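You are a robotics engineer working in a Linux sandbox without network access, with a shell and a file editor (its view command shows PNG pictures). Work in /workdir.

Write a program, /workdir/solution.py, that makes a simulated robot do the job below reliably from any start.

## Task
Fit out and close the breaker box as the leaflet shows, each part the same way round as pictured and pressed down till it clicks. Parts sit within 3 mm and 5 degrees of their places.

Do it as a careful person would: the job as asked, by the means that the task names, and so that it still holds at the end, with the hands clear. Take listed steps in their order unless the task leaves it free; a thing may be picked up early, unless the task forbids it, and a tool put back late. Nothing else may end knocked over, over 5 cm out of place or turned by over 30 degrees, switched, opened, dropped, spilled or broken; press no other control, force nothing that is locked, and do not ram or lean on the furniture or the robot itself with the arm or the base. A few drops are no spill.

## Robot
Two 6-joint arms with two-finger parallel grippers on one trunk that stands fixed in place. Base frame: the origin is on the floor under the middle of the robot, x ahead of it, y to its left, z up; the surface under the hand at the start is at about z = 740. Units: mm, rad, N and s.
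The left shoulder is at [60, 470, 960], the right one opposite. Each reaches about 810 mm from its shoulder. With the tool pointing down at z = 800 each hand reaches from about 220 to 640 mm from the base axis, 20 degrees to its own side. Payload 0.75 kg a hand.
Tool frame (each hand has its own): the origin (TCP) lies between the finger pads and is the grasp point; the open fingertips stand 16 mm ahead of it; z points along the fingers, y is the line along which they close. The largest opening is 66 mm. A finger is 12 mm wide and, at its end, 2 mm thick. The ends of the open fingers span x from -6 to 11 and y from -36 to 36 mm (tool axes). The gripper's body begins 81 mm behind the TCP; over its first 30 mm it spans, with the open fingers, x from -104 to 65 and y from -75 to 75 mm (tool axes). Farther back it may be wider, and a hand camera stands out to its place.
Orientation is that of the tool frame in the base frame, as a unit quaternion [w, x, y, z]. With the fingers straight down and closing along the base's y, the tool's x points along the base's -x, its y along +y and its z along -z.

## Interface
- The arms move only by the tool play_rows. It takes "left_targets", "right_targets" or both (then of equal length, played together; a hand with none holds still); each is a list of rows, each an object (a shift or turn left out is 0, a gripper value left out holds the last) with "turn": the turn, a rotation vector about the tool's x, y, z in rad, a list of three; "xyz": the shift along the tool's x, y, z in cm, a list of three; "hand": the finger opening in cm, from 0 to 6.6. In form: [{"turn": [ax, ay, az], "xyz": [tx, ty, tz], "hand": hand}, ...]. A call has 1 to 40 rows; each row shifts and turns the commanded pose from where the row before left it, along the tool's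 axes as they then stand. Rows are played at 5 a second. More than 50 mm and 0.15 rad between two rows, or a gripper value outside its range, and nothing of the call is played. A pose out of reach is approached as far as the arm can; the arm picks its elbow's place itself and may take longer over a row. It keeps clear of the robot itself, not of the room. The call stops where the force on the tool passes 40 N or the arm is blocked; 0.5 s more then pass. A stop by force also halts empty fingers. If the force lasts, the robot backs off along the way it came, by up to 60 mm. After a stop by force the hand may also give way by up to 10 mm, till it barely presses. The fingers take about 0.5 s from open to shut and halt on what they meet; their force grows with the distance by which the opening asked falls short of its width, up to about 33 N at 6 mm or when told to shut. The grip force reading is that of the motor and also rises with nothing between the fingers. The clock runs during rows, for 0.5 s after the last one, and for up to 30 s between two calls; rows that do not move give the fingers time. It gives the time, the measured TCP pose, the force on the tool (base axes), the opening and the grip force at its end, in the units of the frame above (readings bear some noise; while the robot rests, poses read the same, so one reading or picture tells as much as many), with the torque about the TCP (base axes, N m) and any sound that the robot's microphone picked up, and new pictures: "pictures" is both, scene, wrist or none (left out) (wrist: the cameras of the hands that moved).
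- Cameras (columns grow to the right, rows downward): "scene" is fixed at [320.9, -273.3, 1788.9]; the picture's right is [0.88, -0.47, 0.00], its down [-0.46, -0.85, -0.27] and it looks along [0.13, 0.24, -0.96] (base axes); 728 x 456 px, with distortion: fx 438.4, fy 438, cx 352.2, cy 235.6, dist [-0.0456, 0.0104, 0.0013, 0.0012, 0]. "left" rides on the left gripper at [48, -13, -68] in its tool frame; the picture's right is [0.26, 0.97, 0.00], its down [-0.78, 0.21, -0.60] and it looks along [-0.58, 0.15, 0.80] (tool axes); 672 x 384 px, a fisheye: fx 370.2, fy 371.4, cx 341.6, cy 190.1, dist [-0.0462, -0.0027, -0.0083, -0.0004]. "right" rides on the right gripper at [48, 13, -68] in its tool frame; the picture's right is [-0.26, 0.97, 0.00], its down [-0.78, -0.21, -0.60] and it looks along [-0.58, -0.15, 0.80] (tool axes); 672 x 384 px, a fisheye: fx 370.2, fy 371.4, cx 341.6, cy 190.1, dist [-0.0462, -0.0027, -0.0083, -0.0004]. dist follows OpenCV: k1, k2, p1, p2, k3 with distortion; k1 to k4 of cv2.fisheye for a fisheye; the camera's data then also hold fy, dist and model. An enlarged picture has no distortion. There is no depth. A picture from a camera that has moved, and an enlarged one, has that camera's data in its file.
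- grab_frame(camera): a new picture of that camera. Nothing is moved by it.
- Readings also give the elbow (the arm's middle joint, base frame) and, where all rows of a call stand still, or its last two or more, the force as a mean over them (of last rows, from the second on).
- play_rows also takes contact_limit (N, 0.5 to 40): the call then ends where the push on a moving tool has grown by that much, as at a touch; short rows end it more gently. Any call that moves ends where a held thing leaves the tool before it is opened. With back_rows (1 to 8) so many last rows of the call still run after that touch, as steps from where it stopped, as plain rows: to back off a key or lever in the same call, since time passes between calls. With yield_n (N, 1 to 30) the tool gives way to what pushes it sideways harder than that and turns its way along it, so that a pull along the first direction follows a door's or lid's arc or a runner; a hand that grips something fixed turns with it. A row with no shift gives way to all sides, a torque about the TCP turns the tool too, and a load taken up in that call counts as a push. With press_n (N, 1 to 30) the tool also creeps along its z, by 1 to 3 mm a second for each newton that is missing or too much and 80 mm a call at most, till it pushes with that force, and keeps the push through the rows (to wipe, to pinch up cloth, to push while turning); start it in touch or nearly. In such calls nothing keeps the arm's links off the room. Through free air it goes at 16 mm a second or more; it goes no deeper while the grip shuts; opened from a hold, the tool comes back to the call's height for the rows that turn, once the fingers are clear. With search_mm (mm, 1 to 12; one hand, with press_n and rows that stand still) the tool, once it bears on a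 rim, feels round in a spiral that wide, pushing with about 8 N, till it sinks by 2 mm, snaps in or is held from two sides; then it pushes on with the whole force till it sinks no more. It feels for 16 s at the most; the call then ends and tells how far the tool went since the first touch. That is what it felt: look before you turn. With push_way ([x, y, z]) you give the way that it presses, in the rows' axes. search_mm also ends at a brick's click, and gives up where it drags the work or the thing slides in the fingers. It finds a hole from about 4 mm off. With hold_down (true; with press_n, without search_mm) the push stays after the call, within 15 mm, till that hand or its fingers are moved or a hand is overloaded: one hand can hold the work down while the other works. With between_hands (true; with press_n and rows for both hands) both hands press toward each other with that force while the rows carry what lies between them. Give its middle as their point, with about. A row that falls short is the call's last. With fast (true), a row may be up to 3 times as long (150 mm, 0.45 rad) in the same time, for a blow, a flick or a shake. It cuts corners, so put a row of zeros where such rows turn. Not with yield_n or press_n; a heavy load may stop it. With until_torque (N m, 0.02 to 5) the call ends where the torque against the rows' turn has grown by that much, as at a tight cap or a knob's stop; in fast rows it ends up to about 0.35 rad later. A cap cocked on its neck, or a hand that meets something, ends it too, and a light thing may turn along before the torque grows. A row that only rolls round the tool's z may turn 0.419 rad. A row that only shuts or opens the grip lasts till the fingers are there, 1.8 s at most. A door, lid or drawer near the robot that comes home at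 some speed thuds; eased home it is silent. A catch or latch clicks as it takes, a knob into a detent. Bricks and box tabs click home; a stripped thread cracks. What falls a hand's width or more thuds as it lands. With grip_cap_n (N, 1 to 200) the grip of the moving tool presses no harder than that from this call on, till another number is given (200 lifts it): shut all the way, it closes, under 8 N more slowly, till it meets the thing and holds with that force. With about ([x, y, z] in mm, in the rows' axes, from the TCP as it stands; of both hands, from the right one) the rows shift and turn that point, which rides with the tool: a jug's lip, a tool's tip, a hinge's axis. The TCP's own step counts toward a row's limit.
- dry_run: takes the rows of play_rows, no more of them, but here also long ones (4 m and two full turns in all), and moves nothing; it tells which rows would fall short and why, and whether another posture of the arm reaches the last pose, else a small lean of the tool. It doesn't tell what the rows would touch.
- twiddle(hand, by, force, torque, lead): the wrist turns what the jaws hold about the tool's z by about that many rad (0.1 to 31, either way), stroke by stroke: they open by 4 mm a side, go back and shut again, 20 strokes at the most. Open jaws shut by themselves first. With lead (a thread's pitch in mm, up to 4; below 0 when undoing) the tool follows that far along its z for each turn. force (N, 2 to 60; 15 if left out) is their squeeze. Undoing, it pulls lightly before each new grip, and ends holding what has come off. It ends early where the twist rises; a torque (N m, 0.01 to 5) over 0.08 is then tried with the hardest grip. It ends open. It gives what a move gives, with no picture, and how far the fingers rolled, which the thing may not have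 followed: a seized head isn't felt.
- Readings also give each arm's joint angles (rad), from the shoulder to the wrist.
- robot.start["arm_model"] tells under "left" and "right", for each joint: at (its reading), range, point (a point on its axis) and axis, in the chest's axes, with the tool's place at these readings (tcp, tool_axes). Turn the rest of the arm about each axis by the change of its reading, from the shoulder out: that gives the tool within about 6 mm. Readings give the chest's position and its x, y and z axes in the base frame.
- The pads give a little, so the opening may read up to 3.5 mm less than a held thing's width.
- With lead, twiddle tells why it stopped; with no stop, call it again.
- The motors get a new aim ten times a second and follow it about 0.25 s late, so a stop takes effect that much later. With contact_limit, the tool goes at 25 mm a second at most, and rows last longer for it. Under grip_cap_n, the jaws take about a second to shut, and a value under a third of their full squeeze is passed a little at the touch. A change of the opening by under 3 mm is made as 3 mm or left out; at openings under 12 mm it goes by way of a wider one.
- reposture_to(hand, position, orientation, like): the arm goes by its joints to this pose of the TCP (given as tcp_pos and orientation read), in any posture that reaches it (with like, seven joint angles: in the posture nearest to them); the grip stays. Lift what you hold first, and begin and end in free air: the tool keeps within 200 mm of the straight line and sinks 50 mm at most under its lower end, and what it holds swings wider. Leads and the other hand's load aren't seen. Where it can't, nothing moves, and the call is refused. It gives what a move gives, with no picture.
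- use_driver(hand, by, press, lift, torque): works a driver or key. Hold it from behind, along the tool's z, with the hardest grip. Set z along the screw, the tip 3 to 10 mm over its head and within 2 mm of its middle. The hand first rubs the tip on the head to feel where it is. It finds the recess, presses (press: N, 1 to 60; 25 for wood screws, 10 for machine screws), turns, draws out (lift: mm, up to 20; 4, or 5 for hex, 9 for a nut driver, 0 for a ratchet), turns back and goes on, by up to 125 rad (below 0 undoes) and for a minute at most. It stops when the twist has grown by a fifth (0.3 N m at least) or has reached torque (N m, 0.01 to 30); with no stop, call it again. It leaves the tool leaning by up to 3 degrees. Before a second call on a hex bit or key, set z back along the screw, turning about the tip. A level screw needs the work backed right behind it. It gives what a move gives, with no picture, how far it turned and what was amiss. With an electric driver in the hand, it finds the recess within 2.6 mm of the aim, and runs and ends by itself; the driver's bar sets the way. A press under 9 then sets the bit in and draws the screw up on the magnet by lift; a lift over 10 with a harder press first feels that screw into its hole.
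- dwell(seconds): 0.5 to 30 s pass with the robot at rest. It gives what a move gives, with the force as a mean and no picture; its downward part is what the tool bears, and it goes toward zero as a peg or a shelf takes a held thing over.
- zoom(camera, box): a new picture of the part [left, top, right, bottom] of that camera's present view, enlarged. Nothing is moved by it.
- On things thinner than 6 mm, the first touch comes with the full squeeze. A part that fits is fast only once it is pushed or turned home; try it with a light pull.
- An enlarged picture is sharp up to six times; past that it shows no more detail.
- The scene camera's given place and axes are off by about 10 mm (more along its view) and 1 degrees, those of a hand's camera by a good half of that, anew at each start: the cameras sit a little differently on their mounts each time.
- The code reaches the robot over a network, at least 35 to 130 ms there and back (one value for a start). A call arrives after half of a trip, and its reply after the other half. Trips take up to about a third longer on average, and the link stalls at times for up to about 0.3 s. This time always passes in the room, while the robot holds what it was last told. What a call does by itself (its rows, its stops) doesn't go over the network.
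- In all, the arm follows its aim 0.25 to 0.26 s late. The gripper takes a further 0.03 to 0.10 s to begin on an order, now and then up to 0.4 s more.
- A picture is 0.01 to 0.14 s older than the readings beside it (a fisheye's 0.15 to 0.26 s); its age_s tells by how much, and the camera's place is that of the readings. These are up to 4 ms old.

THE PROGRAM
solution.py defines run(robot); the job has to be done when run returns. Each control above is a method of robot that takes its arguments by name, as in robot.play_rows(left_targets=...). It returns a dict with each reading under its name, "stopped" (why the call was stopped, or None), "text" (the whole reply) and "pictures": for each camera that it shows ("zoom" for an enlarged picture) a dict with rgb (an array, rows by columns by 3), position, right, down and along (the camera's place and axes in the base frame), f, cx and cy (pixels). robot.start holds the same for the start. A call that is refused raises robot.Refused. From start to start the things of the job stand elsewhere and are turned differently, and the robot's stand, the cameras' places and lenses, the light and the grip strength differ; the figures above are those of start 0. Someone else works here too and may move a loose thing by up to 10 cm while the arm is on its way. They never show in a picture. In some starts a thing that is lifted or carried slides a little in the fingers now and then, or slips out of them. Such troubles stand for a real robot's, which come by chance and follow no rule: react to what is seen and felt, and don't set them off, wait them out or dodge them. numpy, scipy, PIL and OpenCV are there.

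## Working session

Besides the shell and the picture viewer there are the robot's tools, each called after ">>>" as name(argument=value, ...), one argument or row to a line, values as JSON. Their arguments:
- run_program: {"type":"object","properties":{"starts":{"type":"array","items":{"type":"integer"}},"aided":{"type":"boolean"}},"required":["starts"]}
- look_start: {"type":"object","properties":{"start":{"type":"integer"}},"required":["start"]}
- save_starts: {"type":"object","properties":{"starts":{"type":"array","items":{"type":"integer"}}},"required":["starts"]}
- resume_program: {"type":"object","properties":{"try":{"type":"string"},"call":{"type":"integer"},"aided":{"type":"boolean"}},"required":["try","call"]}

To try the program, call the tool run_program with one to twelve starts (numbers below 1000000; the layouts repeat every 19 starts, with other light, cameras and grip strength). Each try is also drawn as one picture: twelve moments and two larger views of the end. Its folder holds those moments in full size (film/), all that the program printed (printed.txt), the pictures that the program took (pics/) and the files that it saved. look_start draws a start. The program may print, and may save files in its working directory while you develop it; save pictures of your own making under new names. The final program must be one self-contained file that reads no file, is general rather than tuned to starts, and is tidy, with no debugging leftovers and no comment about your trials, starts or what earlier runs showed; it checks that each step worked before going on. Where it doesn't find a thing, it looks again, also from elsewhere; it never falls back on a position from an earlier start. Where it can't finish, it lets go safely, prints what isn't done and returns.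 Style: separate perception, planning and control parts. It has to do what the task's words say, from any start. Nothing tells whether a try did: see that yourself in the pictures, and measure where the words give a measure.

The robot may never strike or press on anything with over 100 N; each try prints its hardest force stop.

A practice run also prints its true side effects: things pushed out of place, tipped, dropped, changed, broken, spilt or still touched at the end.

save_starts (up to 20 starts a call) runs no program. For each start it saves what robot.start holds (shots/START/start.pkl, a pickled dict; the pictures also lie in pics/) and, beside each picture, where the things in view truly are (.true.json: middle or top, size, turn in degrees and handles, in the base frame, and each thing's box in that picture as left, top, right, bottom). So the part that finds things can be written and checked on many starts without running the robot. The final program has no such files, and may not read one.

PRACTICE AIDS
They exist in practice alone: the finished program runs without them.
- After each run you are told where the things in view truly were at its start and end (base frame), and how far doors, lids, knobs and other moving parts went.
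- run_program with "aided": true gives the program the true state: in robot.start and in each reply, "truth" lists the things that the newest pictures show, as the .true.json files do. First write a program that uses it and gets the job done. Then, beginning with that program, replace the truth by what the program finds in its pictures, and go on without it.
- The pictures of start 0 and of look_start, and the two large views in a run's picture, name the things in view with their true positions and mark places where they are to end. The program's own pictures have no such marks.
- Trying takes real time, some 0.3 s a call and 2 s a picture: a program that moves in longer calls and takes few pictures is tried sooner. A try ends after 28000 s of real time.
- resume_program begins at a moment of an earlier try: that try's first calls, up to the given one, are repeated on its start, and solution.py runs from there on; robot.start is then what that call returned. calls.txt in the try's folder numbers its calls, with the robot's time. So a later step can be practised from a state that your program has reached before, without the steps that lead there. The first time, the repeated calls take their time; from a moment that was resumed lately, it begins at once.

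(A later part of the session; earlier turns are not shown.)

```bash
cd /workdir && cat src/g_*.py
```

```text
# ======================================================================================
# Planning
# ======================================================================================

TIP = np.array([2.7, 0, 14])  # where the fingers pinch, in the tool's frame
LONGEST_REACH = 586           # from shoulder to wrist


def tool_at(point, closing, approach):
    """The tool's pose with its tip at a point."""
    return pose(point, np.stack([np.cross(closing, approach), closing, approach], -1)) @ pose(-TIP)


def leaning_tool(point, bearing, lean, roll):
    """The tool pointing down and by lean toward the bearing, rolled about itself (all in degrees)."""
    turn = rot(Z * bearing * DEG) @ rot(-Y * lean * DEG) @ rot(-Z * roll * DEG)
    return tool_at(point, turn[:, 1], -turn[:, 2])


def finger_cloud():
    levels = (16.5, 14, 11, 7, 3, -2, -8, -15, -23, -32, -42, -52, -64)
    sections = {-77: (-21, 22, 6, 30), -51: (-26, 28, 6, 30), -20: (-15, 19, 4, 21), 16.5: (-2.3, 7.7, 0.1, 2)}
    points = []
    for z in levels:
        x0, x1, y0, y1 = (np.interp(z, list(sections), column) for column in zip(*sections.values()))
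        points += itertools.product(np.linspace(x0, x1, 3 if z > 0 else 5), (y0, y1), [z])
    return np.vstack([np.array(points) * (1, side, 1) for side in (-1, 1)])


FINGER_CLOUD = finger_cloud()
BODY_CLOUD = np.vstack([np.r_[s.vertices, scatter_points(s, 1 / 400)[0]] for s in gripper_solids()])


def finger_points(tools, openings):
    x, y, z = apply_all(tools, FINGER_CLOUD)
    outward = np.float32(np.sign(FINGER_CLOUD[:, 1]) * np.reshape(openings, (-1, 1)) / 2)
    return [c + outward * np.float32(tools[:, i, 1:2]) for i, c in enumerate((x, y, z))]


def within_solids(points, solids, margin):
    inside = False
    for solid in solids:
        low, high = solid.vertices.min(0) - margin, solid.vertices.max(0) + margin
        inside = inside | np.all([(c > a) & (c < b) for c, a, b in zip(points, low, high)], axis=0).any(1)
    return inside


class Grasps(NamedTuple):
    """Tool poses in a part's frame, and the width and the cost of each."""
    tools: np.ndarray
    widths: np.ndarray
    costs: np.ndarray


@functools.cache
def grasps_of(shape):
    """The grasps that pinch two opposite faces."""
    pad = np.array([(x, 0, z) for x in (-1, 2.7, 6.4) for z in np.arange(5, 16.5)])
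    rows = []
    for axis, (low, high) in shape.grips:
        closing, u, v = np.roll(np.eye(3), -axis, 0)
        middle, half = (low + high) / 2, (high - low) / 2
        for a, b, angle, way in itertools.product((0, -1, 1), (0, -1, 1), np.arange(0, 360, 10) * DEG, (1, -1)):
            offset, approach = a * u + b * v, np.cos(angle) * u + np.sin(angle) * v
            if offset @ approach > 0.6:
                continue
            tool = tool_at(middle + offset * np.maximum(half / 2, half - 8), way * closing, approach)
            touching = apply(tool, pad)[(abs(apply(tool, pad) - middle) < half).all(1)]
            if len(touching) > 0.2 * len(pad):
                lever = np.linalg.norm(np.cross(touching.mean(0) - shape.middle, closing))
                rows.append((tool, 2 * half[axis], 2 * (1 - len(touching) / len(pad)) ** 2 + 0.015 * lever))
    tools, widths, costs = map(np.array, zip(*rows))
    free = ~(within_solids(finger_points(tools, widths + 1.5), shape.solids, 0.5)
             | within_solids(finger_points(tools, widths + 10), shape.solids, 0.5)
             | within_solids(apply_all(tools, BODY_CLOUD), shape.solids, 7))
    return Grasps(tools[free], widths[free], costs[free])


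def posture_costs(arm, tools, caution=1):
    """How awkward each pose is for the arm; infinite where it cannot get there and rise from there."""
    q, reach = arm.model.solve(tools)
    raised, raised_reach = arm.model.solve(shifted(tools, 35 * Z))
    low, high = arm.chain.limits.T + caution * np.outer((1, -1), [0.12, 0.03, 0.12, 0.12, 0.12, 0.15])
    good = ((q > low) & (q < high) & (raised > low) & (raised < high) & (abs(raised - q) < 0.55 - 0.2 * caution)).all(-1)
    good &= (reach > 230) & (np.maximum(reach, raised_reach) < LONGEST_REACH + 8 * (1 - caution))
    good &= (q[..., 4] > 0.12 + 0.13 * caution) & (abs(q[..., 3]) < 2.5 - 0.3 * caution)
    cost = ((np.maximum(reach - 530, 0) / 40) ** 2 + 4 * np.maximum(0.5 - q[..., 4], 0)
            + 1.0 * (1 + tools[..., 2, 2]) + 0.03 * q[..., 5] ** 2)
    return np.where(good, cost, np.inf)


class Room:
    """Tells how much room the hand has among the things on the table."""

    MARGINS = ((0.8, 0.7, np.inf), (3, 2, 1.5), (6, 3, 0.4))  # sideways, downward, cost if not kept

    def __init__(self, relief):
        self.relief = relief
        self.layers = [relief.widened(by).ravel() for by in (0.8, 3, 6, 10, 16)]

    def costs(self, tools, openings):
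        x, y, z = finger_points(tools, openings)
        bx, by, bz = apply_all(tools, BODY_CLOUD)
        fingers, body, cost = Relief.cells(x, y), Relief.cells(bx, by), 0
        for i, (sideways, downward, penalty) in enumerate(self.MARGINS):
            tight = ((z - self.layers[i][fingers] < downward).sum(1)
                     + 2 * (bz - self.layers[i + 2][body] < 4 + 2 * sideways).sum(1))
            cost = cost + np.where(tight > 0, penalty * np.minimum(0.5 + tight / 12, 1.6), 0)
        return cost

    def opening(self, tool, width):
        """The widest opening, within reason, that is no tighter a fit than the narrowest."""
        options = np.minimum(width + np.array([16, 11, 6]), 66)
        return options[np.argmin(self.costs(np.array([tool] * 3), options) + (0, 0.5, 1.2))]

    def grasp_costs(self, arms, grasps, places):
        """Costs, by place, arm and grasp, of holding a part that lies in each of the places."""
        result = np.full((len(places), len(arms), len(grasps.tools)), np.inf, np.float32)
        for row, place in zip(result, places):
            up = place[2, :3] @ grasps.tools[:, :3, :3]
            some = np.flatnonzero((up[:, 2] < -0.3) & (abs(up[:, 1]) < 0.6))
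            tools = place @ grasps.tools[some]
            cost = np.array([posture_costs(arm, tools) for arm in arms]) + grasps.costs[some] / 2 + 4 * up[some, 1] ** 2
            reached = np.isfinite(cost).any(0)
            row[:, some[reached]] = cost[:, reached] + self.costs(tools[reached], grasps.widths[some[reached]] + 6)
        return result

    def fitting_costs(self, arms, grasps, places):
        """The same for pressing it home, which goes best from over its middle."""
        tips = grasps.tools[:, :3] @ np.r_[TIP, 1]
        lever = abs(np.cross(tips, grasps.tools[:, :3, 1])[:, 2])
        return 1.5 * self.grasp_costs(arms, grasps, places) + 0.06 * lever + 0.003 * lever ** 2

    def parking_places(self, shape, allowed=True):
        """Poses in which a part can be put down on the free, flat parts of the board."""
        flat = (abs(self.relief.heights) < 0.5) & allowed
        space = cv2.distanceTransform(np.uint8(flat), cv2.DIST_L2, 5) * Relief.CELL
        places, rating, result = Relief.places(), np.minimum(space, 50) + 0.01 * space, []
        while len(result) < 16 and rating.max() > 16:
            spot = places.reshape(-1, 2)[rating.argmax()]
            rating[np.linalg.norm(places - spot, axis=-1) < 55] = 0
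            result.append(pose([*spot, 0], shape.parks) @ pose(-shape.middle))
        result = np.concatenate(result)
        x, y, z = apply_all(result, shape.skin)
        result = shifted(result, -z.min(1)[:, None] * Z)[space.ravel()[Relief.cells(x, y)].min(1) > 7]
        rails = (abs(places - BUSBAR_RAILS[:2]) < (9, 56)).all(-1)
        if shape is BUSBAR and ((self.relief.heights < 9) & allowed)[rails].all():
            result = np.concatenate([result, pose(BUSBAR_RAILS, YAWS[::6]) @ pose(-X)])
        return result

    def nearest_place(self, part, hold):
        """A place to put a held part down in."""
        places = (self.parking_places(part.shape) @ part.shape.swaps[:, None]).reshape(-1, 4, 4)
        costs = self.grasp_costs([hold.arm], hold.grasps, places).ravel()
        if np.isinf(costs.min(initial=np.inf)):
            raise Setback(f'there is no place for the {part.shape.name}')
        return places[np.argmin(costs + np.linalg.norm(places[:, :3, 3] - part.middle, axis=1) / 100)]

    def headroom(self, tool, opening, load):
        """How far above a pose the hand and its load are well clear of everything."""
        x, y, z = apply(tool, hand_cloud(opening, load)).T
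        return max((self.layers[2][Relief.cells(x, y)] - z).max(), 0) + 12

    def route(self, arm, goal, opening, lowest):
        """Joint waypoints from where the arm is to the goal: straight up, across, straight down."""
        points, best = hand_cloud(opening, arm.load), (-np.inf, None)
        for height in range(lowest, 240, 20):
            up, down = (rise(arm, tool, height - apply(tool, points)[:, 2].min()) for tool in (arm.tool, goal))
            across = np.linspace(up[-1], down[-1], 40)
            x, y, z = apply_all(np.array([arm.model.forward(q) for q in across]), points)
            best = max(best, ((z - self.layers[4][Relief.cells(x, y)]).min(), (up, down[::-1])), key=lambda r: r[0])
            if best[0] > 18:
                break
        if best[0] < 0:
            raise Setback('there is no free way for the arm')
        return best[1]


def hand_cloud(opening, load):
    fingers = FINGER_CLOUD + np.sign(FINGER_CLOUD) * Y * opening / 2
    return np.vstack([fingers, BODY_CLOUD] + ([apply(load.local, load.shape.skin)] if load else []))


def within_reach(arm, tool, reach=LONGEST_REACH):
    """The pose drawn in level toward the shoulder as far as need be."""
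    wrist = apply(tool, -arm.chain.hand * Z) - arm.model.shoulder[:3, 3]
    out = wrist * (1, 1, 0)
    return shifted(tool, -unit(out) * max(np.linalg.norm(out) - np.sqrt(reach ** 2 - wrist[2] ** 2), 0))


def rise(arm, tool, height):
    """Joint angles along the way up from a pose."""
    heights = np.linspace(0, max(height, 0), int(np.ceil(max(height, 0) / 15)) + 1)
    return [arm.joints_for(within_reach(arm, shifted(tool, h * Z), LONGEST_REACH + 4)) for h in heights]


class Hold(NamedTuple):
    """An arm's grasp on a part."""
    arm: 'Arm'
    grasp: np.ndarray
    width: float
    cost: float

    @property
    def grasps(self):
        return Grasps(self.grasp[None], np.array([self.width]), np.zeros(1))


def cheapest_hold(arms, grasps, costs):
    arm, grasp = np.unravel_index(costs.argmin(), costs.shape)
    return Hold(arms[arm], grasps.tools[grasp], grasps.widths[grasp], costs.min())


class Transfer:
    """The cheapest ways to bring a part to one of some goals.

    Where no single hold does it well, the part is put down on the way, to be taken by another
    grasp or by the other hand.
    """

    DETOUR = 3

    def __init__(self, room, arms, shape, goals, pressed):
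        self.room, self.arms, self.shape, self.goals = room, arms, shape, goals
        self.grasps, self.goal_costs = grasps_of(shape), room.fitting_costs if pressed else room.grasp_costs
        self.direct = self.goal_costs(arms, self.grasps, goals).min(0)

    def detours(self):
        """The places on the way, the cost of going on from each, and that of going on from each hold."""
        places = self.room.parking_places(self.shape)
        costs, holding = self.room.grasp_costs(self.arms, self.grasps, places), np.float32(self.direct)
        tools = self.grasps.tools
        alike = KDTree(tools.reshape(-1, 16)).query((self.shape.swaps[:, None] @ tools).reshape(-1, len(tools), 16))[1]
        for _ in range(4):
            onward = (costs + holding).min((1, 2)) + self.DETOUR
            holding = np.minimum(holding, (costs + onward[:, None, None]).min(0, initial=np.inf))[:, alike].min(1)
        return (places @ self.shape.swaps[:, None]).reshape(-1, 4, 4), np.tile(onward, len(alike)), holding

    def take(self, placed, like=None):
        """The best hold on the part as it lies; one that resembles the given hold is preferred."""
        costs = self.room.grasp_costs(self.arms, self.grasps, placed[None])[0]
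        if like:
            costs[self.arms.index(like.arm)] -= 1.5 * np.exp(-((self.grasps.tools - like.grasp)[:, :3, :3] ** 2).sum((1, 2)))
        hold = cheapest_hold(self.arms, self.grasps, costs + self.direct)
        if hold.cost > costs.min() + self.direct.min() + self.DETOUR:
            hold = cheapest_hold(self.arms, self.grasps, costs + self.detours[2])
        return hold

    def put(self, hold):
        """Where the part goes next from a hold, and whether that is a goal."""
        direct = self.goal_costs([hold.arm], hold.grasps, self.goals).ravel()
        if direct.min() > self.direct.min() + self.DETOUR:
            places, onward, _ = self.detours
            costs = self.room.grasp_costs([hold.arm], hold.grasps, places).ravel() + np.minimum(onward, 1000)
            if costs.min(initial=np.inf) < direct.min():
                return places[costs.argmin()], False
        if np.isinf(direct.min()):
            raise Setback(f'there is no place for the {self.shape.name}')
        return self.goals[direct.argmin()], True


def tipped(base, rise):
    """The base's pose with its front raised."""
    return base @ pose(78 * X, rot(Y * rise / 156)) @ pose(-78 * X)


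def drawn_out(distance):
    """The base's pose when it is drawn toward the robot: it rides on the nest's rim."""
    return tipped(shifted(NEST, -distance * X), 4 * 156 / (157 - distance) if distance else 0)


STATIONS = [drawn_out(distance) for distance in (0, 40, 75)]


def plan_stations(scene):
    """For each line of the leaflet, where the base is to stand so that an arm reaches that place well."""
    costs = np.zeros((len(LEAFLET), len(STATIONS)))
    for column, station in enumerate(STATIONS):
        relief = Relief([Part(BASE, station)], scene.fixtures)
        for row, (shape, place) in enumerate(LEAFLET):
            goal = station @ pose(place)
            costs[row, column] = Room(relief).fitting_costs(scene.arms, grasps_of(shape), goal @ shape.swaps).min()
            relief = Relief([Part(shape, goal)], relief.heights)
    costs = np.maximum(np.minimum(costs, 50) - 2, 0) ** 2 + 0.05 * np.arange(len(STATIONS))
    change = 6 * (1 - np.eye(len(STATIONS)))
    ways = [(cost, []) for cost in change[0]]
    for row in costs:
        ways = [min((total + change[old, new] + row[new], way + [new]) for old, (total, way) in enumerate(ways))
                for new in range(len(STATIONS))]
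    return [STATIONS[i] for i in min((total + back, way) for back, (total, way) in zip(change[0], ways))[1]]


def plan_base_hold(scene, handle, station):
    """A hold on the base, or on the cover on it, that serves both here and at the station."""
    grasps, costs = grasps_of(handle.shape), 0
    for base in (scene.base.local, station):
        carry = base @ inv(scene.base.local)
        fitted = [Part(p.shape, carry @ p.world) for p in scene.parts if scene.base in p.chain() and p is not handle]
        room = Room(Relief(fitted, scene.relief(scene.base).heights))
        costs = costs + room.grasp_costs(scene.arms, grasps, carry @ handle.world[None])[0]
    return cheapest_hold(scene.arms, grasps, costs + 0.05 * abs(grasps.tools[:, 1] @ np.r_[TIP, 1]))


def plan_touch(scene, point):
    """An arm and a pose in which its shut fingers end just over a point."""
    tools = np.array([leaning_tool(point + 7 * Z, bearing, lean, roll) for bearing in range(-90, 91, 15)
                      for lean in range(0, 51, 10) for roll in (-90, 0, 90)])
    grasps = Grasps(tools, np.full(len(tools), -6), 4 * (1 + tools[:, 2, 2]))
    return cheapest_hold(scene.arms, grasps, Room(scene.relief()).grasp_costs(scene.arms, grasps, pose()[None])[0])


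def swept_by_base(station, points, margin):
    """Which of the points (x, y) the base covers at a station."""
    return (abs(points - station[:2, 3]) < BASE.high[:2] + margin).all(-1)
```

```bash
cd /workdir && cat src/h_*.py src/i_*.py
```

```text
# ======================================================================================
# Control: one arm
# ======================================================================================

class Setback(Exception):
    """A step did not go as planned."""


class Stopped(Setback):
    """A move was cut short."""


class Arm:
    """Moves an arm by its joints, allowing for their friction and give."""

    GIVE = np.array([4.0, 3.0, 4.0, 20.0, 15.0, 30.0]) / 1000  # rad per N m

    def __init__(self, robot, name):
        start = robot.start
        self.robot, self.name = robot, name
        self.side = 1 if name == 'left' else -1
        self.chain = Chain(start['arm_model'][name])
        w, x, y, z = start[name + '_orientation']
        tool = pose(start[name + '_tcp_pos'], Rotation.from_quat([x, y, z, w]).as_matrix())
        self.shoulder = pose(start['chest position'] + self.chain.shoulder)
        self.model = Calibration(self.chain, self.shoulder, inv(tool) @ camera_pose(start['pictures'][name]))
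        self.hand = Frame(pose())
        self.camera = Camera(self.model.mount, self.hand)
        self.fingers = [Frame(pose(), self.hand, finger_solids(side)) for side in (-1, 1)]
        self.links = [Frame(pose(), self.hand, gripper_solids())] + [
            Frame(pose(), None, [box(50, 50, (-60, 340), OTHER, traced=False)]) for _ in range(2)]
        self.learnt_lag, self.trim = np.zeros((2, 2, 6))
        self.correction = (np.zeros(6), np.zeros(6))
        self.clicks, self.pops, self.load = 0, [], None
        self.read(start)
        self.aim = self.home = self.q

    def stand_aside(self):
        """Takes the arm out of the scene camera's way, to the place where it rests from then on."""
        if self.side * self.robot.start['pictures']['scene']['position'][1] < 700:
            tool = leaning_tool([200, 700 * self.side, 1000], 50 * self.side, 0, 0)
        else:
            tool = leaning_tool([100, 220 * self.side, 1000], -80 * self.side, 0, 0)
        self.aim = self.home = self.chain.solve(inv(self.shoulder) @ tool)[0]
        orientation = np.roll(Rotation.from_matrix(tool[:3, :3]).as_quat(), 1)
        self.read(self.robot.reposture_to(hand=self.name, position=tool[:3, 3].tolist(), orientation=orientation.tolist(),
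                                          like=np.insert(self.home, 2, 0).tolist()))

    def anchor(self, robot_pose):
        self.model = Calibration(self.chain, robot_pose @ self.shoulder, self.model.mount)
        self.place_frames()

    @property
    def tool(self):
        return self.hand.local

    def local_error(self, q):
        """What the last picture showed beyond the calibration; it fades as the arm moves on."""
        where, step = self.correction
        return step * np.exp(-((q - where) ** 2).sum() / 0.2 ** 2)

    def place_frames(self):
        self.hand.local = nudged(self.model.forward(self.q), self.local_error(self.q))
        self.camera.local = self.model.mount
        for side, finger in zip((-1, 1), self.fingers):
            finger.local = pose(Y * side * self.opening / 2)
        _, points, axes = self.model.frames(self.q)
        for link, start, end in zip(self.links[1:], points[1:], points[2:]):
            along = unit(end - start)
            link.local = pose(start, np.c_[np.cross(axes[1], along), axes[1], along])

    def read(self, reply):
        self.q = np.array(reply[self.name + '_joint angles'])[Chain.USED]
        self.opening = reply[self.name + '_gripper_width']
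        self.force = np.array(reply.get(self.name + '_mean force', reply[self.name + '_contact_force']))
        self.place_frames()

    def listen(self, sounds):
        """Counts the parts that click home, less those that pop out again."""
        self.clicks += sounds.count('snap') + sounds.count('click') - sounds.count('pop')
        self.pops += [apply(self.tool, TIP)] * sounds.count('pop')

    def joints_for(self, tool):
        q = self.model.solve(tool)[0]
        return self.model.solve(nudged(tool, -self.local_error(q)))[0]

    def jacobian(self, q, point):
        """Motion of a point of the tool (mm) for each joint's turn."""
        tool, points, axes = self.model.frames(q)
        return np.cross(axes, apply(tool, point) - points).T

    def lags(self, q):
        """How far the aim leads each joint that turns back (first row) or forth (second row)."""
        stretch = np.linalg.norm(self.chain.frames(q)[1][3, :2]) / 600
        usual = np.array([[-3, -12 - 24 * stretch, -19, -4, -5, -4], [3, -4, -1, 4, 4, 4]]) / 1000
        return usual + self.learnt_lag + self.trim

    def send(self, aims, opening=None, still=0):
        """Plays a list of joint aims, one to a row where they lie near enough together."""
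        rows, last = [], self.chain.frames(self.aim)[0]
        for aim in aims:
            tool = self.chain.frames(aim)[0]
            shift, turn = apart(last, tool)
            count = int(max(shift / 48, turn / 0.145)) + 1
            way = [between(last, tool, i / count) for i in range(count + 1)]
            rows += [{'xyz': list(step[:3] / 10), 'turn': list(step[3:])} for step in map(difference, way, way[1:])]
            self.aim, last = aim, tool
        rows += [{'xyz': [0, 0, 0]} for _ in range(still)]
        if opening is not None:
            rows[0]['hand'] = float(np.clip(opening, 0, 66)) / 10
        for first in range(0, len(rows), 40):
            reply = self.robot.play_rows(**{self.name + '_targets': rows[first:first + 40]})
            self.read(reply)
            self.listen(str(reply.get('heard')))
            if reply['stopped'] or 'now the measured' in reply['text']:
                self.aim = self.q
                raise Stopped(f"the {self.name} arm was stopped: {reply['stopped']}")

    def follow(self, path, opening=None, still=0, push=None):
        """Leads the joints through the path and tells which way each went last.

        push adds a force: (vector, point of the tool).
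        """
        aims, last, heading = [], self.q, np.zeros(6)
        lag = np.clip(self.aim - self.q, *self.lags(self.q))
        for q in path:
            moves = abs(q - last) > 0.0008
            heading, last = np.where(moves, np.sign(q - last), heading), np.where(moves, q, last)
            aims.append(q + np.select([heading < 0, heading > 0], list(self.lags(q)), lag))
            if push is not None:
                aims[-1] += self.GIVE * (push[0] @ self.jacobian(q, push[1])) / 1000
        self.send(aims, opening, still)
        return np.array([heading < 0, heading > 0])

    def swing(self, waypoints, opening=None, pace=35):
        """Travels through joint waypoints in free air, easing in and out; pace is in mm a row."""
        path, before = [], self.q
        for a, b in zip([self.q] + list(waypoints), waypoints):
            count = int(max(abs(b - a) * [700, 700, 450, 300, 300, 280]) / pace * 1.3) + 1
            path += [a + (b - a) * (1 - np.cos(np.pi * (i + 1) / count)) / 2 for i in range(count)]
        self.trim *= 0
        went = self.follow(path, opening, still=1) & (abs(self.q - before) > 0.02)
        self.learnt_lag += 0.15 * went * np.clip(self.aim - self.q - self.lags(self.q), -0.008, 0.008)

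    def line(self, goal, pace):
        shift, turn = apart(self.tool, goal)
        count = int(max(shift, 200 * turn) / pace) + 1
        return [self.joints_for(between(self.tool, goal, (i + 1) / count)) for i in range(count)]

    def glide(self, goal, pace=10, **options):
        self.trim *= 0.5
        self.follow(self.line(goal, pace), **options)

    def step_to(self, goal, point):
        """Joint angles that bring the point to its goal and leave a nearly right wrist alone."""
        change = self.joints_for(goal) - self.q
        left = np.where(abs(change) < [0, 0, 0, 0.007, 0.007, 0.007], change, 0)
        jacobian = self.jacobian(self.q, point)
        change[:3] += np.linalg.solve(jacobian[:, :3], jacobian @ left)
        return self.q + change - left

    def miss(self, goal, point):
        return apply(self.tool, point) - apply(goal, point)

    def settle(self, goal, point, within=(0.8, 0.8, 1.5), tries=12):
        """Corrects in free air till the point of the tool is where the goal has it."""
        for _ in range(tries):
            if (abs(self.miss(goal, point)) < within).all() and apart(self.tool, goal)[1] < DEG * max(1, min(within)):
                return True
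            before = self.q
            went = self.follow([self.step_to(goal, point)])
            excess, sign = self.aim - self.q - self.lags(self.q), np.array([[-1], [1]])
            change = np.where(abs(self.q - before) > 0.002, 0.6 * excess, sign * np.maximum(sign * excess, 0))
            self.trim = np.clip(self.trim + went * change, -0.009, 0.009)
        return False

    def lower(self, goal, point, beyond):
        """Goes down to a pose and a little beyond, in short steps, till something holds the tool up."""
        start = self.miss(goal, point)[2]
        for height in np.linspace(start, -beyond, int(max(start + beyond, 0) / 3) + 2)[1:]:
            self.follow([self.step_to(shifted(goal, height * Z), point)])
            trace('  lower', height, self.miss(goal, point), self.force)
            if self.miss(goal, point)[2] > height + 4.5:
                break

    def work_in(self, goal, point):
        """Lowers the load into a seat, circling under a light push where it catches.  Returns whether it went in."""
        self.lower(goal, point, 2)
        for radius, force in ((0, 6), (1.5, 6), (2.5, 7), (3.5, 8), (1.5, 10), (3, 11)):
            height = self.miss(goal, point)[2]
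            if height < 2:
                break
            offsets = [radius * rot(Z * a)[0] for a in np.arange(9 if radius else 0) * np.pi / 4] + [0 * X]
            self.follow([self.joints_for(shifted(goal, o + (height - 1) * Z)) for o in offsets], push=(-force * Z, point))
            trace('  wiggle', radius, self.miss(goal, point), self.force, self.opening)
            if 4 < self.miss(goal, point)[2] < height - 2:
                self.lower(goal, point, 2)
        return self.miss(goal, point)[2] < 4

    def press(self, goal, point, hardest, clicks):
        """Presses down harder and harder till the count of clicks has passed the given one."""
        for force in np.linspace(10, hardest, round((hardest - 10) / 4) + 1):
            if self.clicks > clicks:
                break
            target = shifted(goal, (self.miss(goal, point)[2] - 1) * Z)
            try:
                self.follow([self.step_to(target, point)], push=(-force * Z, point), still=1)
            except Stopped:
                break
            trace('  press', force, self.miss(goal, point), self.force, self.opening)
        self.relax()

    def haul(self, goals):
        """Drags what the fingers hold through some poses, pushing as hard as that takes."""
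        push = np.zeros(3)
        for goal in goals:
            for _ in range(6):
                self.follow(self.line(goal, 5), push=(push, TIP))
                trace('  haul', push, self.miss(goal, TIP), self.force, self.opening)
                if np.linalg.norm(self.miss(goal, TIP)) < 2:
                    break
                push = np.clip(push - np.clip(0.6 * self.miss(goal, TIP), -4, 4), -15, 15)

    def relax(self):
        self.follow([self.q])

    def grip(self, opening):
        self.send([self.aim], opening, still=3)



# ======================================================================================
# Control: handling things
# ======================================================================================

class Hands:
    """The skills of the two arms, of which one works at a time while the other rests."""

    def __init__(self, scene):
        self.scene, self.arms = scene, scene.arms

    def look(self, arm, base_doubt=1):
        arm.send([arm.aim])
        view = glance(self.scene, arm, base_doubt)
        if arm.load:
            if arm.opening < 3:
                raise Setback(f'the {arm.load.shape.name} slipped out')
            refit_held(self.scene, arm.load, view)
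            trace('  carrying', arm.load, view)
        return view

    def travel(self, arm, goal, opening=None, lowest=30):
        up, down = Room(self.scene.relief()).route(arm, goal, arm.opening if opening is None else opening, lowest)
        if opening is not None and len(up) > 1:
            arm.swing(up[1:])
        arm.swing((up[1:] if opening is None else []) + down[:1] + down, opening)
        trace('travel', arm.name, arm.miss(goal, TIP), 'reach', arm.model.solve(goal)[1])

    def rest(self, working=None):
        for arm in self.arms:
            if arm is not working and abs(arm.q - arm.home).max() > 0.1:
                self.travel(arm, arm.model.forward(arm.home), lowest=150)

    def hover(self, arm, tool, opening=None, least=0):
        """Brings the hand to a safe height over a pose, and returns that height."""
        self.rest(arm)
        height = max(least, Room(self.scene.relief()).headroom(tool, arm.opening if opening is None else opening, arm.load))
        goal = within_reach(arm, shifted(tool, height * Z), LONGEST_REACH + 4)
        shift, turn = apart(arm.tool, goal)
        if shift < 20 and turn < 12 * DEG:
            arm.glide(goal, opening=opening)
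        else:
            self.travel(arm, goal, opening, 150 if abs(arm.q - arm.home).max() < 0.1 else 30)
        return height

    def calibrate(self, arm):
        """Shows the board to the hand's camera from several sides."""
        sights = [((-20, 60, 190), -30, 0, 0), ((0, 20, 130), -45, 25, 60), ((0, 60, 120), -45, 20, -70),
                  ((-40, 250, 150), 0, 0, 0), ((-40, 120, 170), -20, 15, 30), ((0, 150, 150), -30, 25, -30)]
        self.rest(arm)
        for point, bearing, lean, roll in 2 * sights:
            tool = leaning_tool(np.multiply(point, (1, arm.side, 1)), bearing * arm.side, lean, roll * arm.side)
            arm.swing([arm.joints_for(within_reach(arm, tool, 570))])
            view = self.look(arm)
            trace('  calibration', view)
            if len(arm.model.sightings) >= 4:
                return
        raise Setback(f"the {arm.name} hand's camera does not find the board")

    def close_on(self, arm, tool, width):
        """Goes down to a grasp from above it and shuts the fingers."""
        arm.settle(shifted(tool, arm.miss(tool, TIP)[2] * Z), TIP, (1.5, 1.5, 5), 5)
        arm.glide(shifted(tool, 7 * Z), 5)
        arm.lower(tool, TIP, 0)
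        arm.settle(tool, TIP, (1.3, 1.3, 1.5), 5)
        trace('at grasp', arm.miss(tool, TIP), arm.force)
        if np.linalg.norm(arm.miss(tool, TIP)) > 4.5:
            raise Setback('the fingers were held up')
        opening, reached = arm.opening, arm.tool
        arm.grip(0)
        trace('gripped', width, arm.opening, arm.miss(tool, TIP))
        if not -3.5 < arm.opening - width < 2:
            arm.grip(opening)
            raise Setback('the fingers did not take hold as planned')
        return reached

    def approach(self, part, transfer):
        """Goes to a lying part and looks at it from there.  Returns the hold to take it with."""
        scene, hold = self.scene, transfer.take(part.world)
        for _ in range(4):
            if np.isinf(hold.cost):
                break
            arm, tool = hold.arm, part.world @ hold.grasp
            self.hover(arm, tool, transfer.room.opening(tool, hold.width), 30)
            view = self.look(arm)
            hands = [frame for a in self.arms for frame in a.fingers + a.links]
            if not (part.close_up and scene.relocate(part, [view, View(part.close_up, scene.camera, hands)])
                    or scene.relocate(part, [view])):
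                trace('  absent', part, view)
                raise Setback(f'the {part.shape.name} is not where it was')
            part.local = part.shape.nearest(part.local, tool @ inv(hold.grasp))
            hold = transfer.take(part.world, hold)
            trace('  lying', part, view, hold.arm.name, hold.width, hold.cost)
            shift, turn = apart(tool, part.world @ hold.grasp)
            if hold.arm is arm and shift < 15 and turn < 25 * DEG and np.isfinite(hold.cost):
                return hold
        raise Setback(f'there is no hold on the {part.shape.name}')

    def pick(self, part, transfer):
        """Lifts a part.  Returns the hold as it has turned out."""
        arm, grasp, width, cost = self.approach(part, transfer)
        tool = part.world @ grasp
        opening = transfer.room.opening(tool, width)
        if abs(opening - arm.opening) > 3 or apart(arm.tool, tool)[1] > 4 * DEG:
            self.hover(arm, tool, opening)
        reached = self.close_on(arm, tool, width)
        slack = difference(tool @ pose(TIP), reached @ pose(TIP)) * (1, 0, 1, 0, 1, 0)
        part.parent, part.local = arm.hand, pose(TIP) @ inv(nudged(grasp @ pose(TIP), slack))
        arm.load, part.close_up, part.gripped = part, None, part.local
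        arm.glide(shifted(arm.tool, 30 * Z), 6)
        before = part.local  # DEV
        self.look(arm)
        trace('  shift in hand', difference(inv(before) @ pose(TIP), inv(part.local) @ pose(TIP)) / np.r_[1, 1, 1, DEG, DEG, DEG])
        shift, turn = apart(grasp @ pose(TIP), inv(part.local) @ pose(TIP))
        return Hold(arm, grasp if shift < 3 and turn < 5 * DEG else inv(part.local), width, cost)

    def let_go(self, arm, part):
        """Opens the fingers round a part and lifts them clear."""
        arm.grip(Room(self.scene.relief(part)).opening(arm.tool, arm.opening + 1))
        if part.parent is arm.hand:
            part.attach(None)
        arm.load = None
        self.withdraw(arm)

    def withdraw(self, arm):
        height = Room(self.scene.relief()).headroom(arm.tool, arm.opening, arm.load)
        arm.glide(within_reach(arm, shifted(arm.tool, height * Z), LONGEST_REACH + 4), 8)

    def line_up(self, arm, place, offset, within):
        """Holds the load at an offset from a place (a frame), as seen by the hand's camera."""
        for _ in range(3):
            goal = shifted(place.world, offset) @ inv(arm.load.local)
            arm.settle(goal, arm.load.local[:3, 3], np.maximum(within, (2, 2, 3)), 4)
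            self.look(arm)
            before, goal = goal, shifted(place.world, offset) @ inv(arm.load.local)
            if apart(before, goal)[0] < 3:
                break
        if not np.isfinite(posture_costs(arm, place.world @ inv(arm.load.local), 0.3)):
            raise Setback(f'the {arm.load.shape.name} has turned in the fingers')
        arm.settle(goal, arm.load.local[:3, 3], within, 8)
        trace('lined up', arm.miss(goal, arm.load.local[:3, 3]))

    def set_down(self, arm, place):
        part = arm.load
        height = self.hover(arm, place @ inv(part.local))
        self.line_up(arm, Frame(place), height * Z, (0.6, 0.6, 3) if part.shape is BUSBAR else (2, 2, 4))
        goal, point = place @ inv(part.local), apply(part.local, part.shape.middle)
        if part.shape is BUSBAR:
            arm.work_in(goal, point)
        else:
            arm.lower(goal, point, 1.5)
        arm.relax()
        self.let_go(arm, part)
        part.local = shifted(place, (part.middle - apply(place, part.shape.middle)) * (1, 1, 0))

    def insert(self, arm, seat):
        """Puts the load into its seat (a frame in the base), presses it and lets go."""
        part, clicks = arm.load, arm.clicks
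        lead = np.array(LEAD_INS.get(part.shape, MODULE_LEAD_IN))
        aside = lead * (1, 1, 0)
        height = self.hover(arm, shifted(seat.world, aside) @ inv(part.local))
        if height > lead[2] + 20:
            self.line_up(arm, seat, aside + height * Z, (1.5, 1.5, 5))
        arm.glide(shifted(seat.world, lead + 3 * Z) @ inv(part.local), 8)
        for _ in range(3):
            self.line_up(arm, seat, lead[2] * Z + 0.2 * aside, (0.8, 0.8, 2.5))
            goal, point = seat.world @ inv(part.local), part.local[:3, 3]
            if arm.work_in(goal, point) or arm.clicks > clicks:
                break
            arm.relax()
            arm.glide(shifted(goal, (lead[2] + 3) * Z), 5)
        else:
            raise Setback(f'the {part.shape.name} does not go into its seat')
        arm.press(goal, point, {COVER: 10, PLATE: 22}.get(part.shape, 30), clicks)
        self.let_go(arm, part)
        part.local = seat.world

    def press_home(self, part, spot):
        """Presses on a spot of a seated part with the fingertips, where they can get at it."""
        arm, tool, _, cost = plan_touch(self.scene, apply(part.world, spot))
        if np.isfinite(cost):
            height, clicks = self.hover(arm, tool, 0), arm.clicks
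            self.look(arm)
            arm.settle(shifted(tool, height * Z), TIP, (1, 1, 4), 6)
            arm.lower(tool, TIP, 7)
            arm.press(tool, TIP, 33, clicks)
            self.withdraw(arm)

    def drag_base(self, station):
        """Takes the base by its front, raises that over the nest's rim and slides it to a station."""
        scene, base = self.scene, self.scene.base
        handle = next((p for p in scene.parts if p.shape is COVER and p.parent is base), base)
        arm, grasp, width, cost = plan_base_hold(scene, handle, station)
        if np.isinf(cost):
            raise Setback('there is no hold on the base')
        self.hover(arm, handle.world @ grasp, width + 14, 40)
        self.look(arm)
        self.close_on(arm, handle.world @ grasp, width)
        grasp = inv(base.local) @ handle.world @ grasp
        grasp = shifted(grasp, arm.miss(base.local @ grasp, TIP) * (0, 1, 1))
        goal = shifted(station, 1.5 * X)
        try:
            arm.haul(np.array([tipped(base.local, 7), tipped(goal, 7), goal]) @ grasp)
        finally:
            base.local = shifted(station, arm.miss(station @ grasp, TIP) * X)
        arm.relax()
        arm.grip(width + 12)
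        arm.glide(within_reach(arm, shifted(arm.tool, 60 * Z)), 8)
        view = self.look(arm, 3)
        trace('  dragged', base, view)
```

```bash
cd /workdir && cat src/j_*.py; (python3 t4.py > tmp/t4.out 2>&1 &) 
```

```text
# ======================================================================================
# The job
# ======================================================================================

class Job:
    """Works through the leaflet, and picks up the thread again after a setback."""

    ATTEMPTS = 6

    def __init__(self, robot):
        self.robot, self.scene = robot, Scene(robot)
        self.hands = Hands(self.scene)
        self.open_lines, self.handled, self.tried = list(LEAFLET), set(), set()

    def prepare(self):
        scene, arms = self.scene, [Arm(self.robot, name) for name in ('left', 'right')]
        for arm in arms:
            arm.stand_aside()
        if not any(scene.find_board() > 0.3 for _ in range(3)):
            raise Setback('the board is not to be seen')
        for arm in arms:
            arm.anchor(scene.robot_pose)
        scene.arms += arms
        scene.survey()
        for arm in arms:
            self.hands.calibrate(arm)
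        self.stations = plan_stations(scene)

    def carry(self, part, transfer):
        """Takes a part, by way of other places if need be, till a hand holds it fit for a goal."""
        self.handled.add(part)
        for _ in range(6):
            hold = self.hands.pick(part, transfer)
            place, final = transfer.put(hold)
            trace('put', final, place[:3, 3], place[2, :3])
            if final:
                return hold.arm, place
            self.hands.set_down(hold.arm, place)
        raise Setback(f'the {part.shape.name} cannot be turned the right way')

    def move_base(self, station):
        scene = self.scene
        for _ in range(3):
            shift, turn = apart(scene.base.local, station)
            if shift < 2.5 and turn < 0.9 * DEG if station is STATIONS[0] else shift < 7:
                return
            for part in scene.loose():
                if swept_by_base(station, apply(part.world, part.shape.skin)[:, :2], 4).any():
                    room = Room(scene.relief(part))
                    places = room.parking_places(part.shape, ~swept_by_base(station, Relief.places(), 3))
                    self.hands.set_down(*self.carry(part, Transfer(room, scene.arms, part.shape, places, False)))
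            self.hands.drag_base(station)
        raise Setback('the base does not go where it should')

    def secure(self, part):
        """Presses on a part, and on any that has popped out, till all have clicked.  Returns whether they have."""
        scene = self.scene
        fitted, pops = [p for p in scene.parts if p.parent is scene.base], [at for arm in scene.arms for at in arm.pops]
        suspects = [part] + sorted(fitted if pops else [], key=lambda p: np.linalg.norm(pops - p.middle, axis=1).min())[:4]
        touches = [(p, spot) for p in suspects + [part] * bool(pops) for spot in PRESS_SPOTS.get(p.shape, MODULE_SPOTS)]
        while sum(arm.clicks for arm in scene.arms) <= len(fitted):
            if not touches:
                return False
            self.hands.press_home(*touches.pop(0))
        for arm in scene.arms:
            arm.pops = []
        return True

    def fit(self, shape, place):
        scene, goals = self.scene, self.scene.base.local @ pose(place) @ shape.swaps
        if not scene.loose(shape):
            raise Setback(f'no {shape.name} is to be seen')
        transfers = {p: Transfer(Room(scene.relief(p)), scene.arms, shape, goals, True) for p in scene.loose(shape)}
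        part = min(transfers, key=lambda p: transfers[p].take(p.world).cost)
        if abs(part.local[2, 2]) < 0.7 and part not in self.tried:
            part.local = min(part.local @ shape.twins, key=lambda placed: transfers[part].take(placed).cost)
        arm, goal = self.carry(part, transfers[part])
        seat = Frame(shape.nearest(pose(place), goal), scene.base)
        self.hands.insert(arm, seat)
        self.tried.add(part)
        if not self.secure(part):
            # A cable entry looks the same upside down, and only the missing click gives that away.
            part.local = min(part.local @ shape.twins, key=lambda placed: placed[2, 2])
            raise Setback(f'the {shape.name} does not click')
        part.parent, part.local = scene.base, seat.local

    def do_line(self, line):
        if self.scene.strays(self.scene.overview()):
            self.take_stock()
        self.move_base(self.stations[LEAFLET.index(line)])
        self.fit(*line)

    def free_hands(self):
        """Puts down what a hand still holds, opens it and takes it clear."""
        for arm in self.scene.arms:
            part = arm.load
            if part and arm.opening < 3:
                self.scene.parts.remove(part)
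                part = arm.load = None
            if abs(arm.q - arm.home).max() < 0.1:
                continue
            arm.relax()
            if not part:
                arm.grip(max(arm.opening + 4, 14))
            self.hands.withdraw(arm)
            if part:
                self.hands.look(arm)
                room, hold = Room(self.scene.relief()), Hold(arm, inv(part.local), arm.opening + 1, 0)
                self.hands.set_down(arm, room.nearest_place(part, hold))

    def take_stock(self):
        self.free_hands()
        self.hands.rest()
        self.scene.survey(self.handled)
        self.handled = set()

    def persist(self, step, *arguments):
        for attempt in range(self.ATTEMPTS):
            try:
                if attempt:
                    self.take_stock()
                return step(*arguments)
            except (Setback, self.robot.Refused) as setback:
                print('Setback:', setback)
                trace('SETBACK', setback)
        raise Setback('too many setbacks')

    def work(self):
        while self.open_lines:
            trace('=====', self, self.open_lines[0][0].name)
            self.persist(self.do_line, self.open_lines[0])
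            print(f'The {self.open_lines.pop(0)[0].name} has clicked home.')
        trace('=====', self, 'nest')
        self.persist(self.move_base, STATIONS[0])
        self.persist(self.hands.rest)


def run(robot):
    job = Job(robot)
    try:
        job.prepare()
        job.work()
        print('The breaker box is fitted out and closed.')
    except (Setback, robot.Refused) as setback:
        print(f'Giving up: {setback}.  Not done:', ', '.join(shape.name for shape, _ in job.open_lines))
```

```bash
cd /workdir && sleep 200; cat tmp/t4.out; diff -r bak/src018 src | grep -E "^[<>]" | grep -vE "^\S+\s*$" | head -5; diff bak/src018/d_vision.py src/d_vision.py; diff bak/src018/e_search.py src/e_search.py
```

```text
<     return ([box((-4.4, 6.4), 52.9, (8, 14.9), ORANGE), box((-6.35, 2.35), 8.85, (14.9, 28.8), ORANGE)]
>     return ([box((-3.9, 6.4), 52.9, (8, 14.9), ORANGE), box((-6.35, 2.35), 8.85, (14.9, 28.8), ORANGE)]
<     solids = frame_of(0, 0, (23, 99.5), (72, 114), (42, 45), WHITE)
>     solids = frame_of(0, 0, (23, 99.1), (72, 114), (42, 45), WHITE)
<                    box((s * 57.2, s * 65.8), 34.8, (45, 59.8), WHITE)]
187c187
<         rays, u, v = self.rays(pixels), pixels[:, 0], pixels[:, 1]
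---
>         rays, u, v = np.float32(self.rays(pixels)), pixels[:, 0], pixels[:, 1]
193,194c193,194
<             slope = rays[near] @ normals.T
<             t = -heights / np.where(slope == 0, 1e-12, slope)
---
>             slope = rays[near] @ np.float32(normals.T)
>             t = np.float32(-heights) / np.where(slope == 0, 1e-12, slope)
131c131
<         """The share of the part that shows, how well its colours fit, and how well all round it does."""
---
>         """The share of the part that shows, and how well its mark, its body and all round it fit in colour."""
136c136
<             return 0, 0, 0
---
>             return 0, 0, 0, 0
144c144
<                 min((w @ like + 0.2) / (w.sum() + 0.6) for w in groups),
---
>                 *[(w @ like + 0.2) / (w.sum() + 0.6) for w in groups],
224c224
<         self.close_up = None
---
>         self.close_up = self.gripped = None
236,237c236,240
< def locate(part, views, others, heights, seeds, shift=3):
<     """Fits a lying part to the views, starting from the seed poses.  Returns how well it fits."""
---
> def locate(part, views, others, heights, seeds, known):
>     """Fits a lying part to the views, starting from the seed poses.  Returns how well it fits.
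> 
>     Unless it is known already, it has to show its mark.
>     """
243c246
<     for start in unlike_poses(shape, search(shape, evidences, heights, seeds, shift), 6 if shape.radius < 40 else 3):
---
>     for start in unlike_poses(shape, search(shape, evidences, heights, seeds, 3 + known), 6 if shape.radius < 40 else 3):
245c248
<         refine(views, others + [part], [part], {part: (start, part.leeway((2, 2, len(views)), (3, 3, 5)))}, spacing=4)
---
>         refine(views, others + [part], [part], {part: (start, part.leeway((2, 2, 0.6), (3, 3, 5)))}, spacing=4)
251,253c254,256
<     shown, colours, surround = np.array([e.support(part) for e in evidences]).T
<     trace('  fit', shown, colours, surround, edges)
<     if shown.max() < 0.15 or colours[shown >= 0.15].min() < 0.3:
---
>     shown, mark, body, surround = np.array([e.support(part) for e in evidences]).T
>     trace('  fit', shown, mark, body, surround, edges)
>     if shown.max() < 0.15 or (body if known else np.minimum(mark, body))[shown >= 0.15].min() < 0.3 - 0.1 * known:
```

```bash
cd /workdir && sleep 30; cat tmp/t4.out; ps aux | grep t4 | head -3; grep -c ===== tmp/t4.log; cat fake.py
```

```text
0 ag 0.45 zooms 41 24s minfit 0.24  [] black [-18.  -1.   1.] t2/0 f0.24
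1 ag 0.34 zooms 37 24s minfit 0.35  [] blanking [369. 164.  -8.] t179/0 f0.35
2 ag 0.40 zooms 35 21s minfit 0.33  [] blanking [-0. -1.  3.] t26/0 f0.58 blanking [ 0. -2.  0.] t176/0 f0.42
4 ag 0.43 zooms 38 24s minfit 0.36  [] blanking [-1. -1.  3.] t22/0 f0.60
5 ag 0.41 zooms 41 27s minfit 0.31  []
8 ag 0.40 zooms 42 24s minfit 0.32  [] blanking [-0. -0.  1.] t5/0 f0.61 blanking [381. 447.  -8.] t177/0 f0.38
9 ag 0.34 zooms 40 22s minfit 0.33  [] blanking [-1. -0.  0.] t176/0 f0.51
11 ag 0.32 zooms 40 28s minfit 0.35 MISSING ['safety switch']
12 ag 0.40 zooms 33 25s minfit 0.29  []
13 ag 0.44 zooms 39 23s minfit 0.31  []
17 ag 0.39 zooms 43 24s minfit 0.34  [] busbar [ 1.  0. -1.] t6/0 f0.37 cable [-2. -3. -0.] t66/94 f0.38
3 ag 0.40 zooms 33 24s minfit 0.33  []
7 ag 0.34 zooms 36 29s minfit 0.36  [] main [ 2. -2. -3.] t1/0 f0.39 blanking [-1.  7.  4.] t85/23 f0.39
15 ag 0.34 zooms 31 23s minfit 0.40  [] cover [-1. -1.  3.] t0/0 f0.65
14 ag 0.40 zooms 40 30s minfit 0.30  [] blanking [-1. -1.  3.] t25/0 f0.57
root       356  0.0  0.0      0     0 ?        I<   Jan02   0:00 [kworker/R-ext4-rsv-conversion]
root       367  0.0  0.0      0     0 ?        I<   Jan02   0:00 [kworker/R-ext4-rsv-conversion]
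root      4743  0.0  0.0      0     0 ?        I    05:01   0:00 [kworker/u8:1-ext4-rsv-conversion]
15
# offline robot that serves zooms from saved tiles
from lib import *
from util import *
class Fake:
    def __init__(s,run):
        S=load(f'runs/{run}/survey.pkl'); s.S=S; s.n=0; s.b=board_of(int(run.split('start')[1])); s.truth=S[0]['truth']
        s.start=dict(S[0].get('start',{})); s.start['pictures']=dict(s.start.get('pictures',{}),scene=S[0])
        s.tiles=sorted([t for t in S[1:] if t['label'] not in('left','right')],key=lambda t:t['f'])
    def zoom(s,camera,box):
        s.n+=1; g=s.S[0]; K=np.array([[g['f'],0,g['cx']],[0,g['fy'],g['cy']],[0,0,1]]); D=np.array(g['dist']); C=camera_pose(g)
        l,t,r,b=box; p=cv2.undistortPoints(np.array([[(l+r)/2,(t+b)/2],[l,t],[r,t],[l,b],[r,b]],float)[:,None],K,D)[:,0]; p=np.c_[p,np.ones(5)]
        R=np.eye(3); q=abs(p-p[0]).max(0); f=min(364/q[0],226/q[1]); cx,cy=363.5-f*p[0,0],226-f*p[0,1]
        U,V=np.meshgrid(np.arange(728.),np.arange(453.)); rays=np.stack([(U-cx)/f,(V-cy)/f,U*0+1],-1)@R.T
        px=cv2.projectPoints(rays[::8,::8].reshape(-1,3),0*X,0*X,K,D)[0].reshape(57,91,2); px=cv2.remap(px.astype(np.float32),np.float32(U/8),np.float32(V/8),1,borderMode=cv2.BORDER_REPLICATE)
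        im=cv2.remap(g['rgb'],px,None,1); W=rays@C[:3,:3].T
        for t in s.tiles:
            c=W[::16,::16]@camera_pose(t)[:3,:3]
            if not((abs(c[...,0]/c[...,2]*t['f']+t['cx']-364)<420)&(abs(c[...,1]/c[...,2]*t['f']+t['cy']-226)<280)).any(): continue
            c=W@camera_pose(t)[:3,:3]; u=np.float32(t['f']*c[...,0]/c[...,2]+t['cx']); v=np.float32(t['f']*c[...,1]/c[...,2]+t['cy']); ok=(u>0)&(v>0)&(u<727)&(v<452)
            src=t['rgb'] if t['f']<1.3*f else cv2.GaussianBlur(t['rgb'],(0,0),0.45*t['f']/f); im[ok]=cv2.remap(src,u,v,1)[ok]
        A=C[:3,:3]@R
        return {'pictures':{'zoom':dict(rgb=im,f=f,cx=cx,cy=cy,position=g['position'],right=A[:,0],down=A[:,1],along=A[:,2])}}
```

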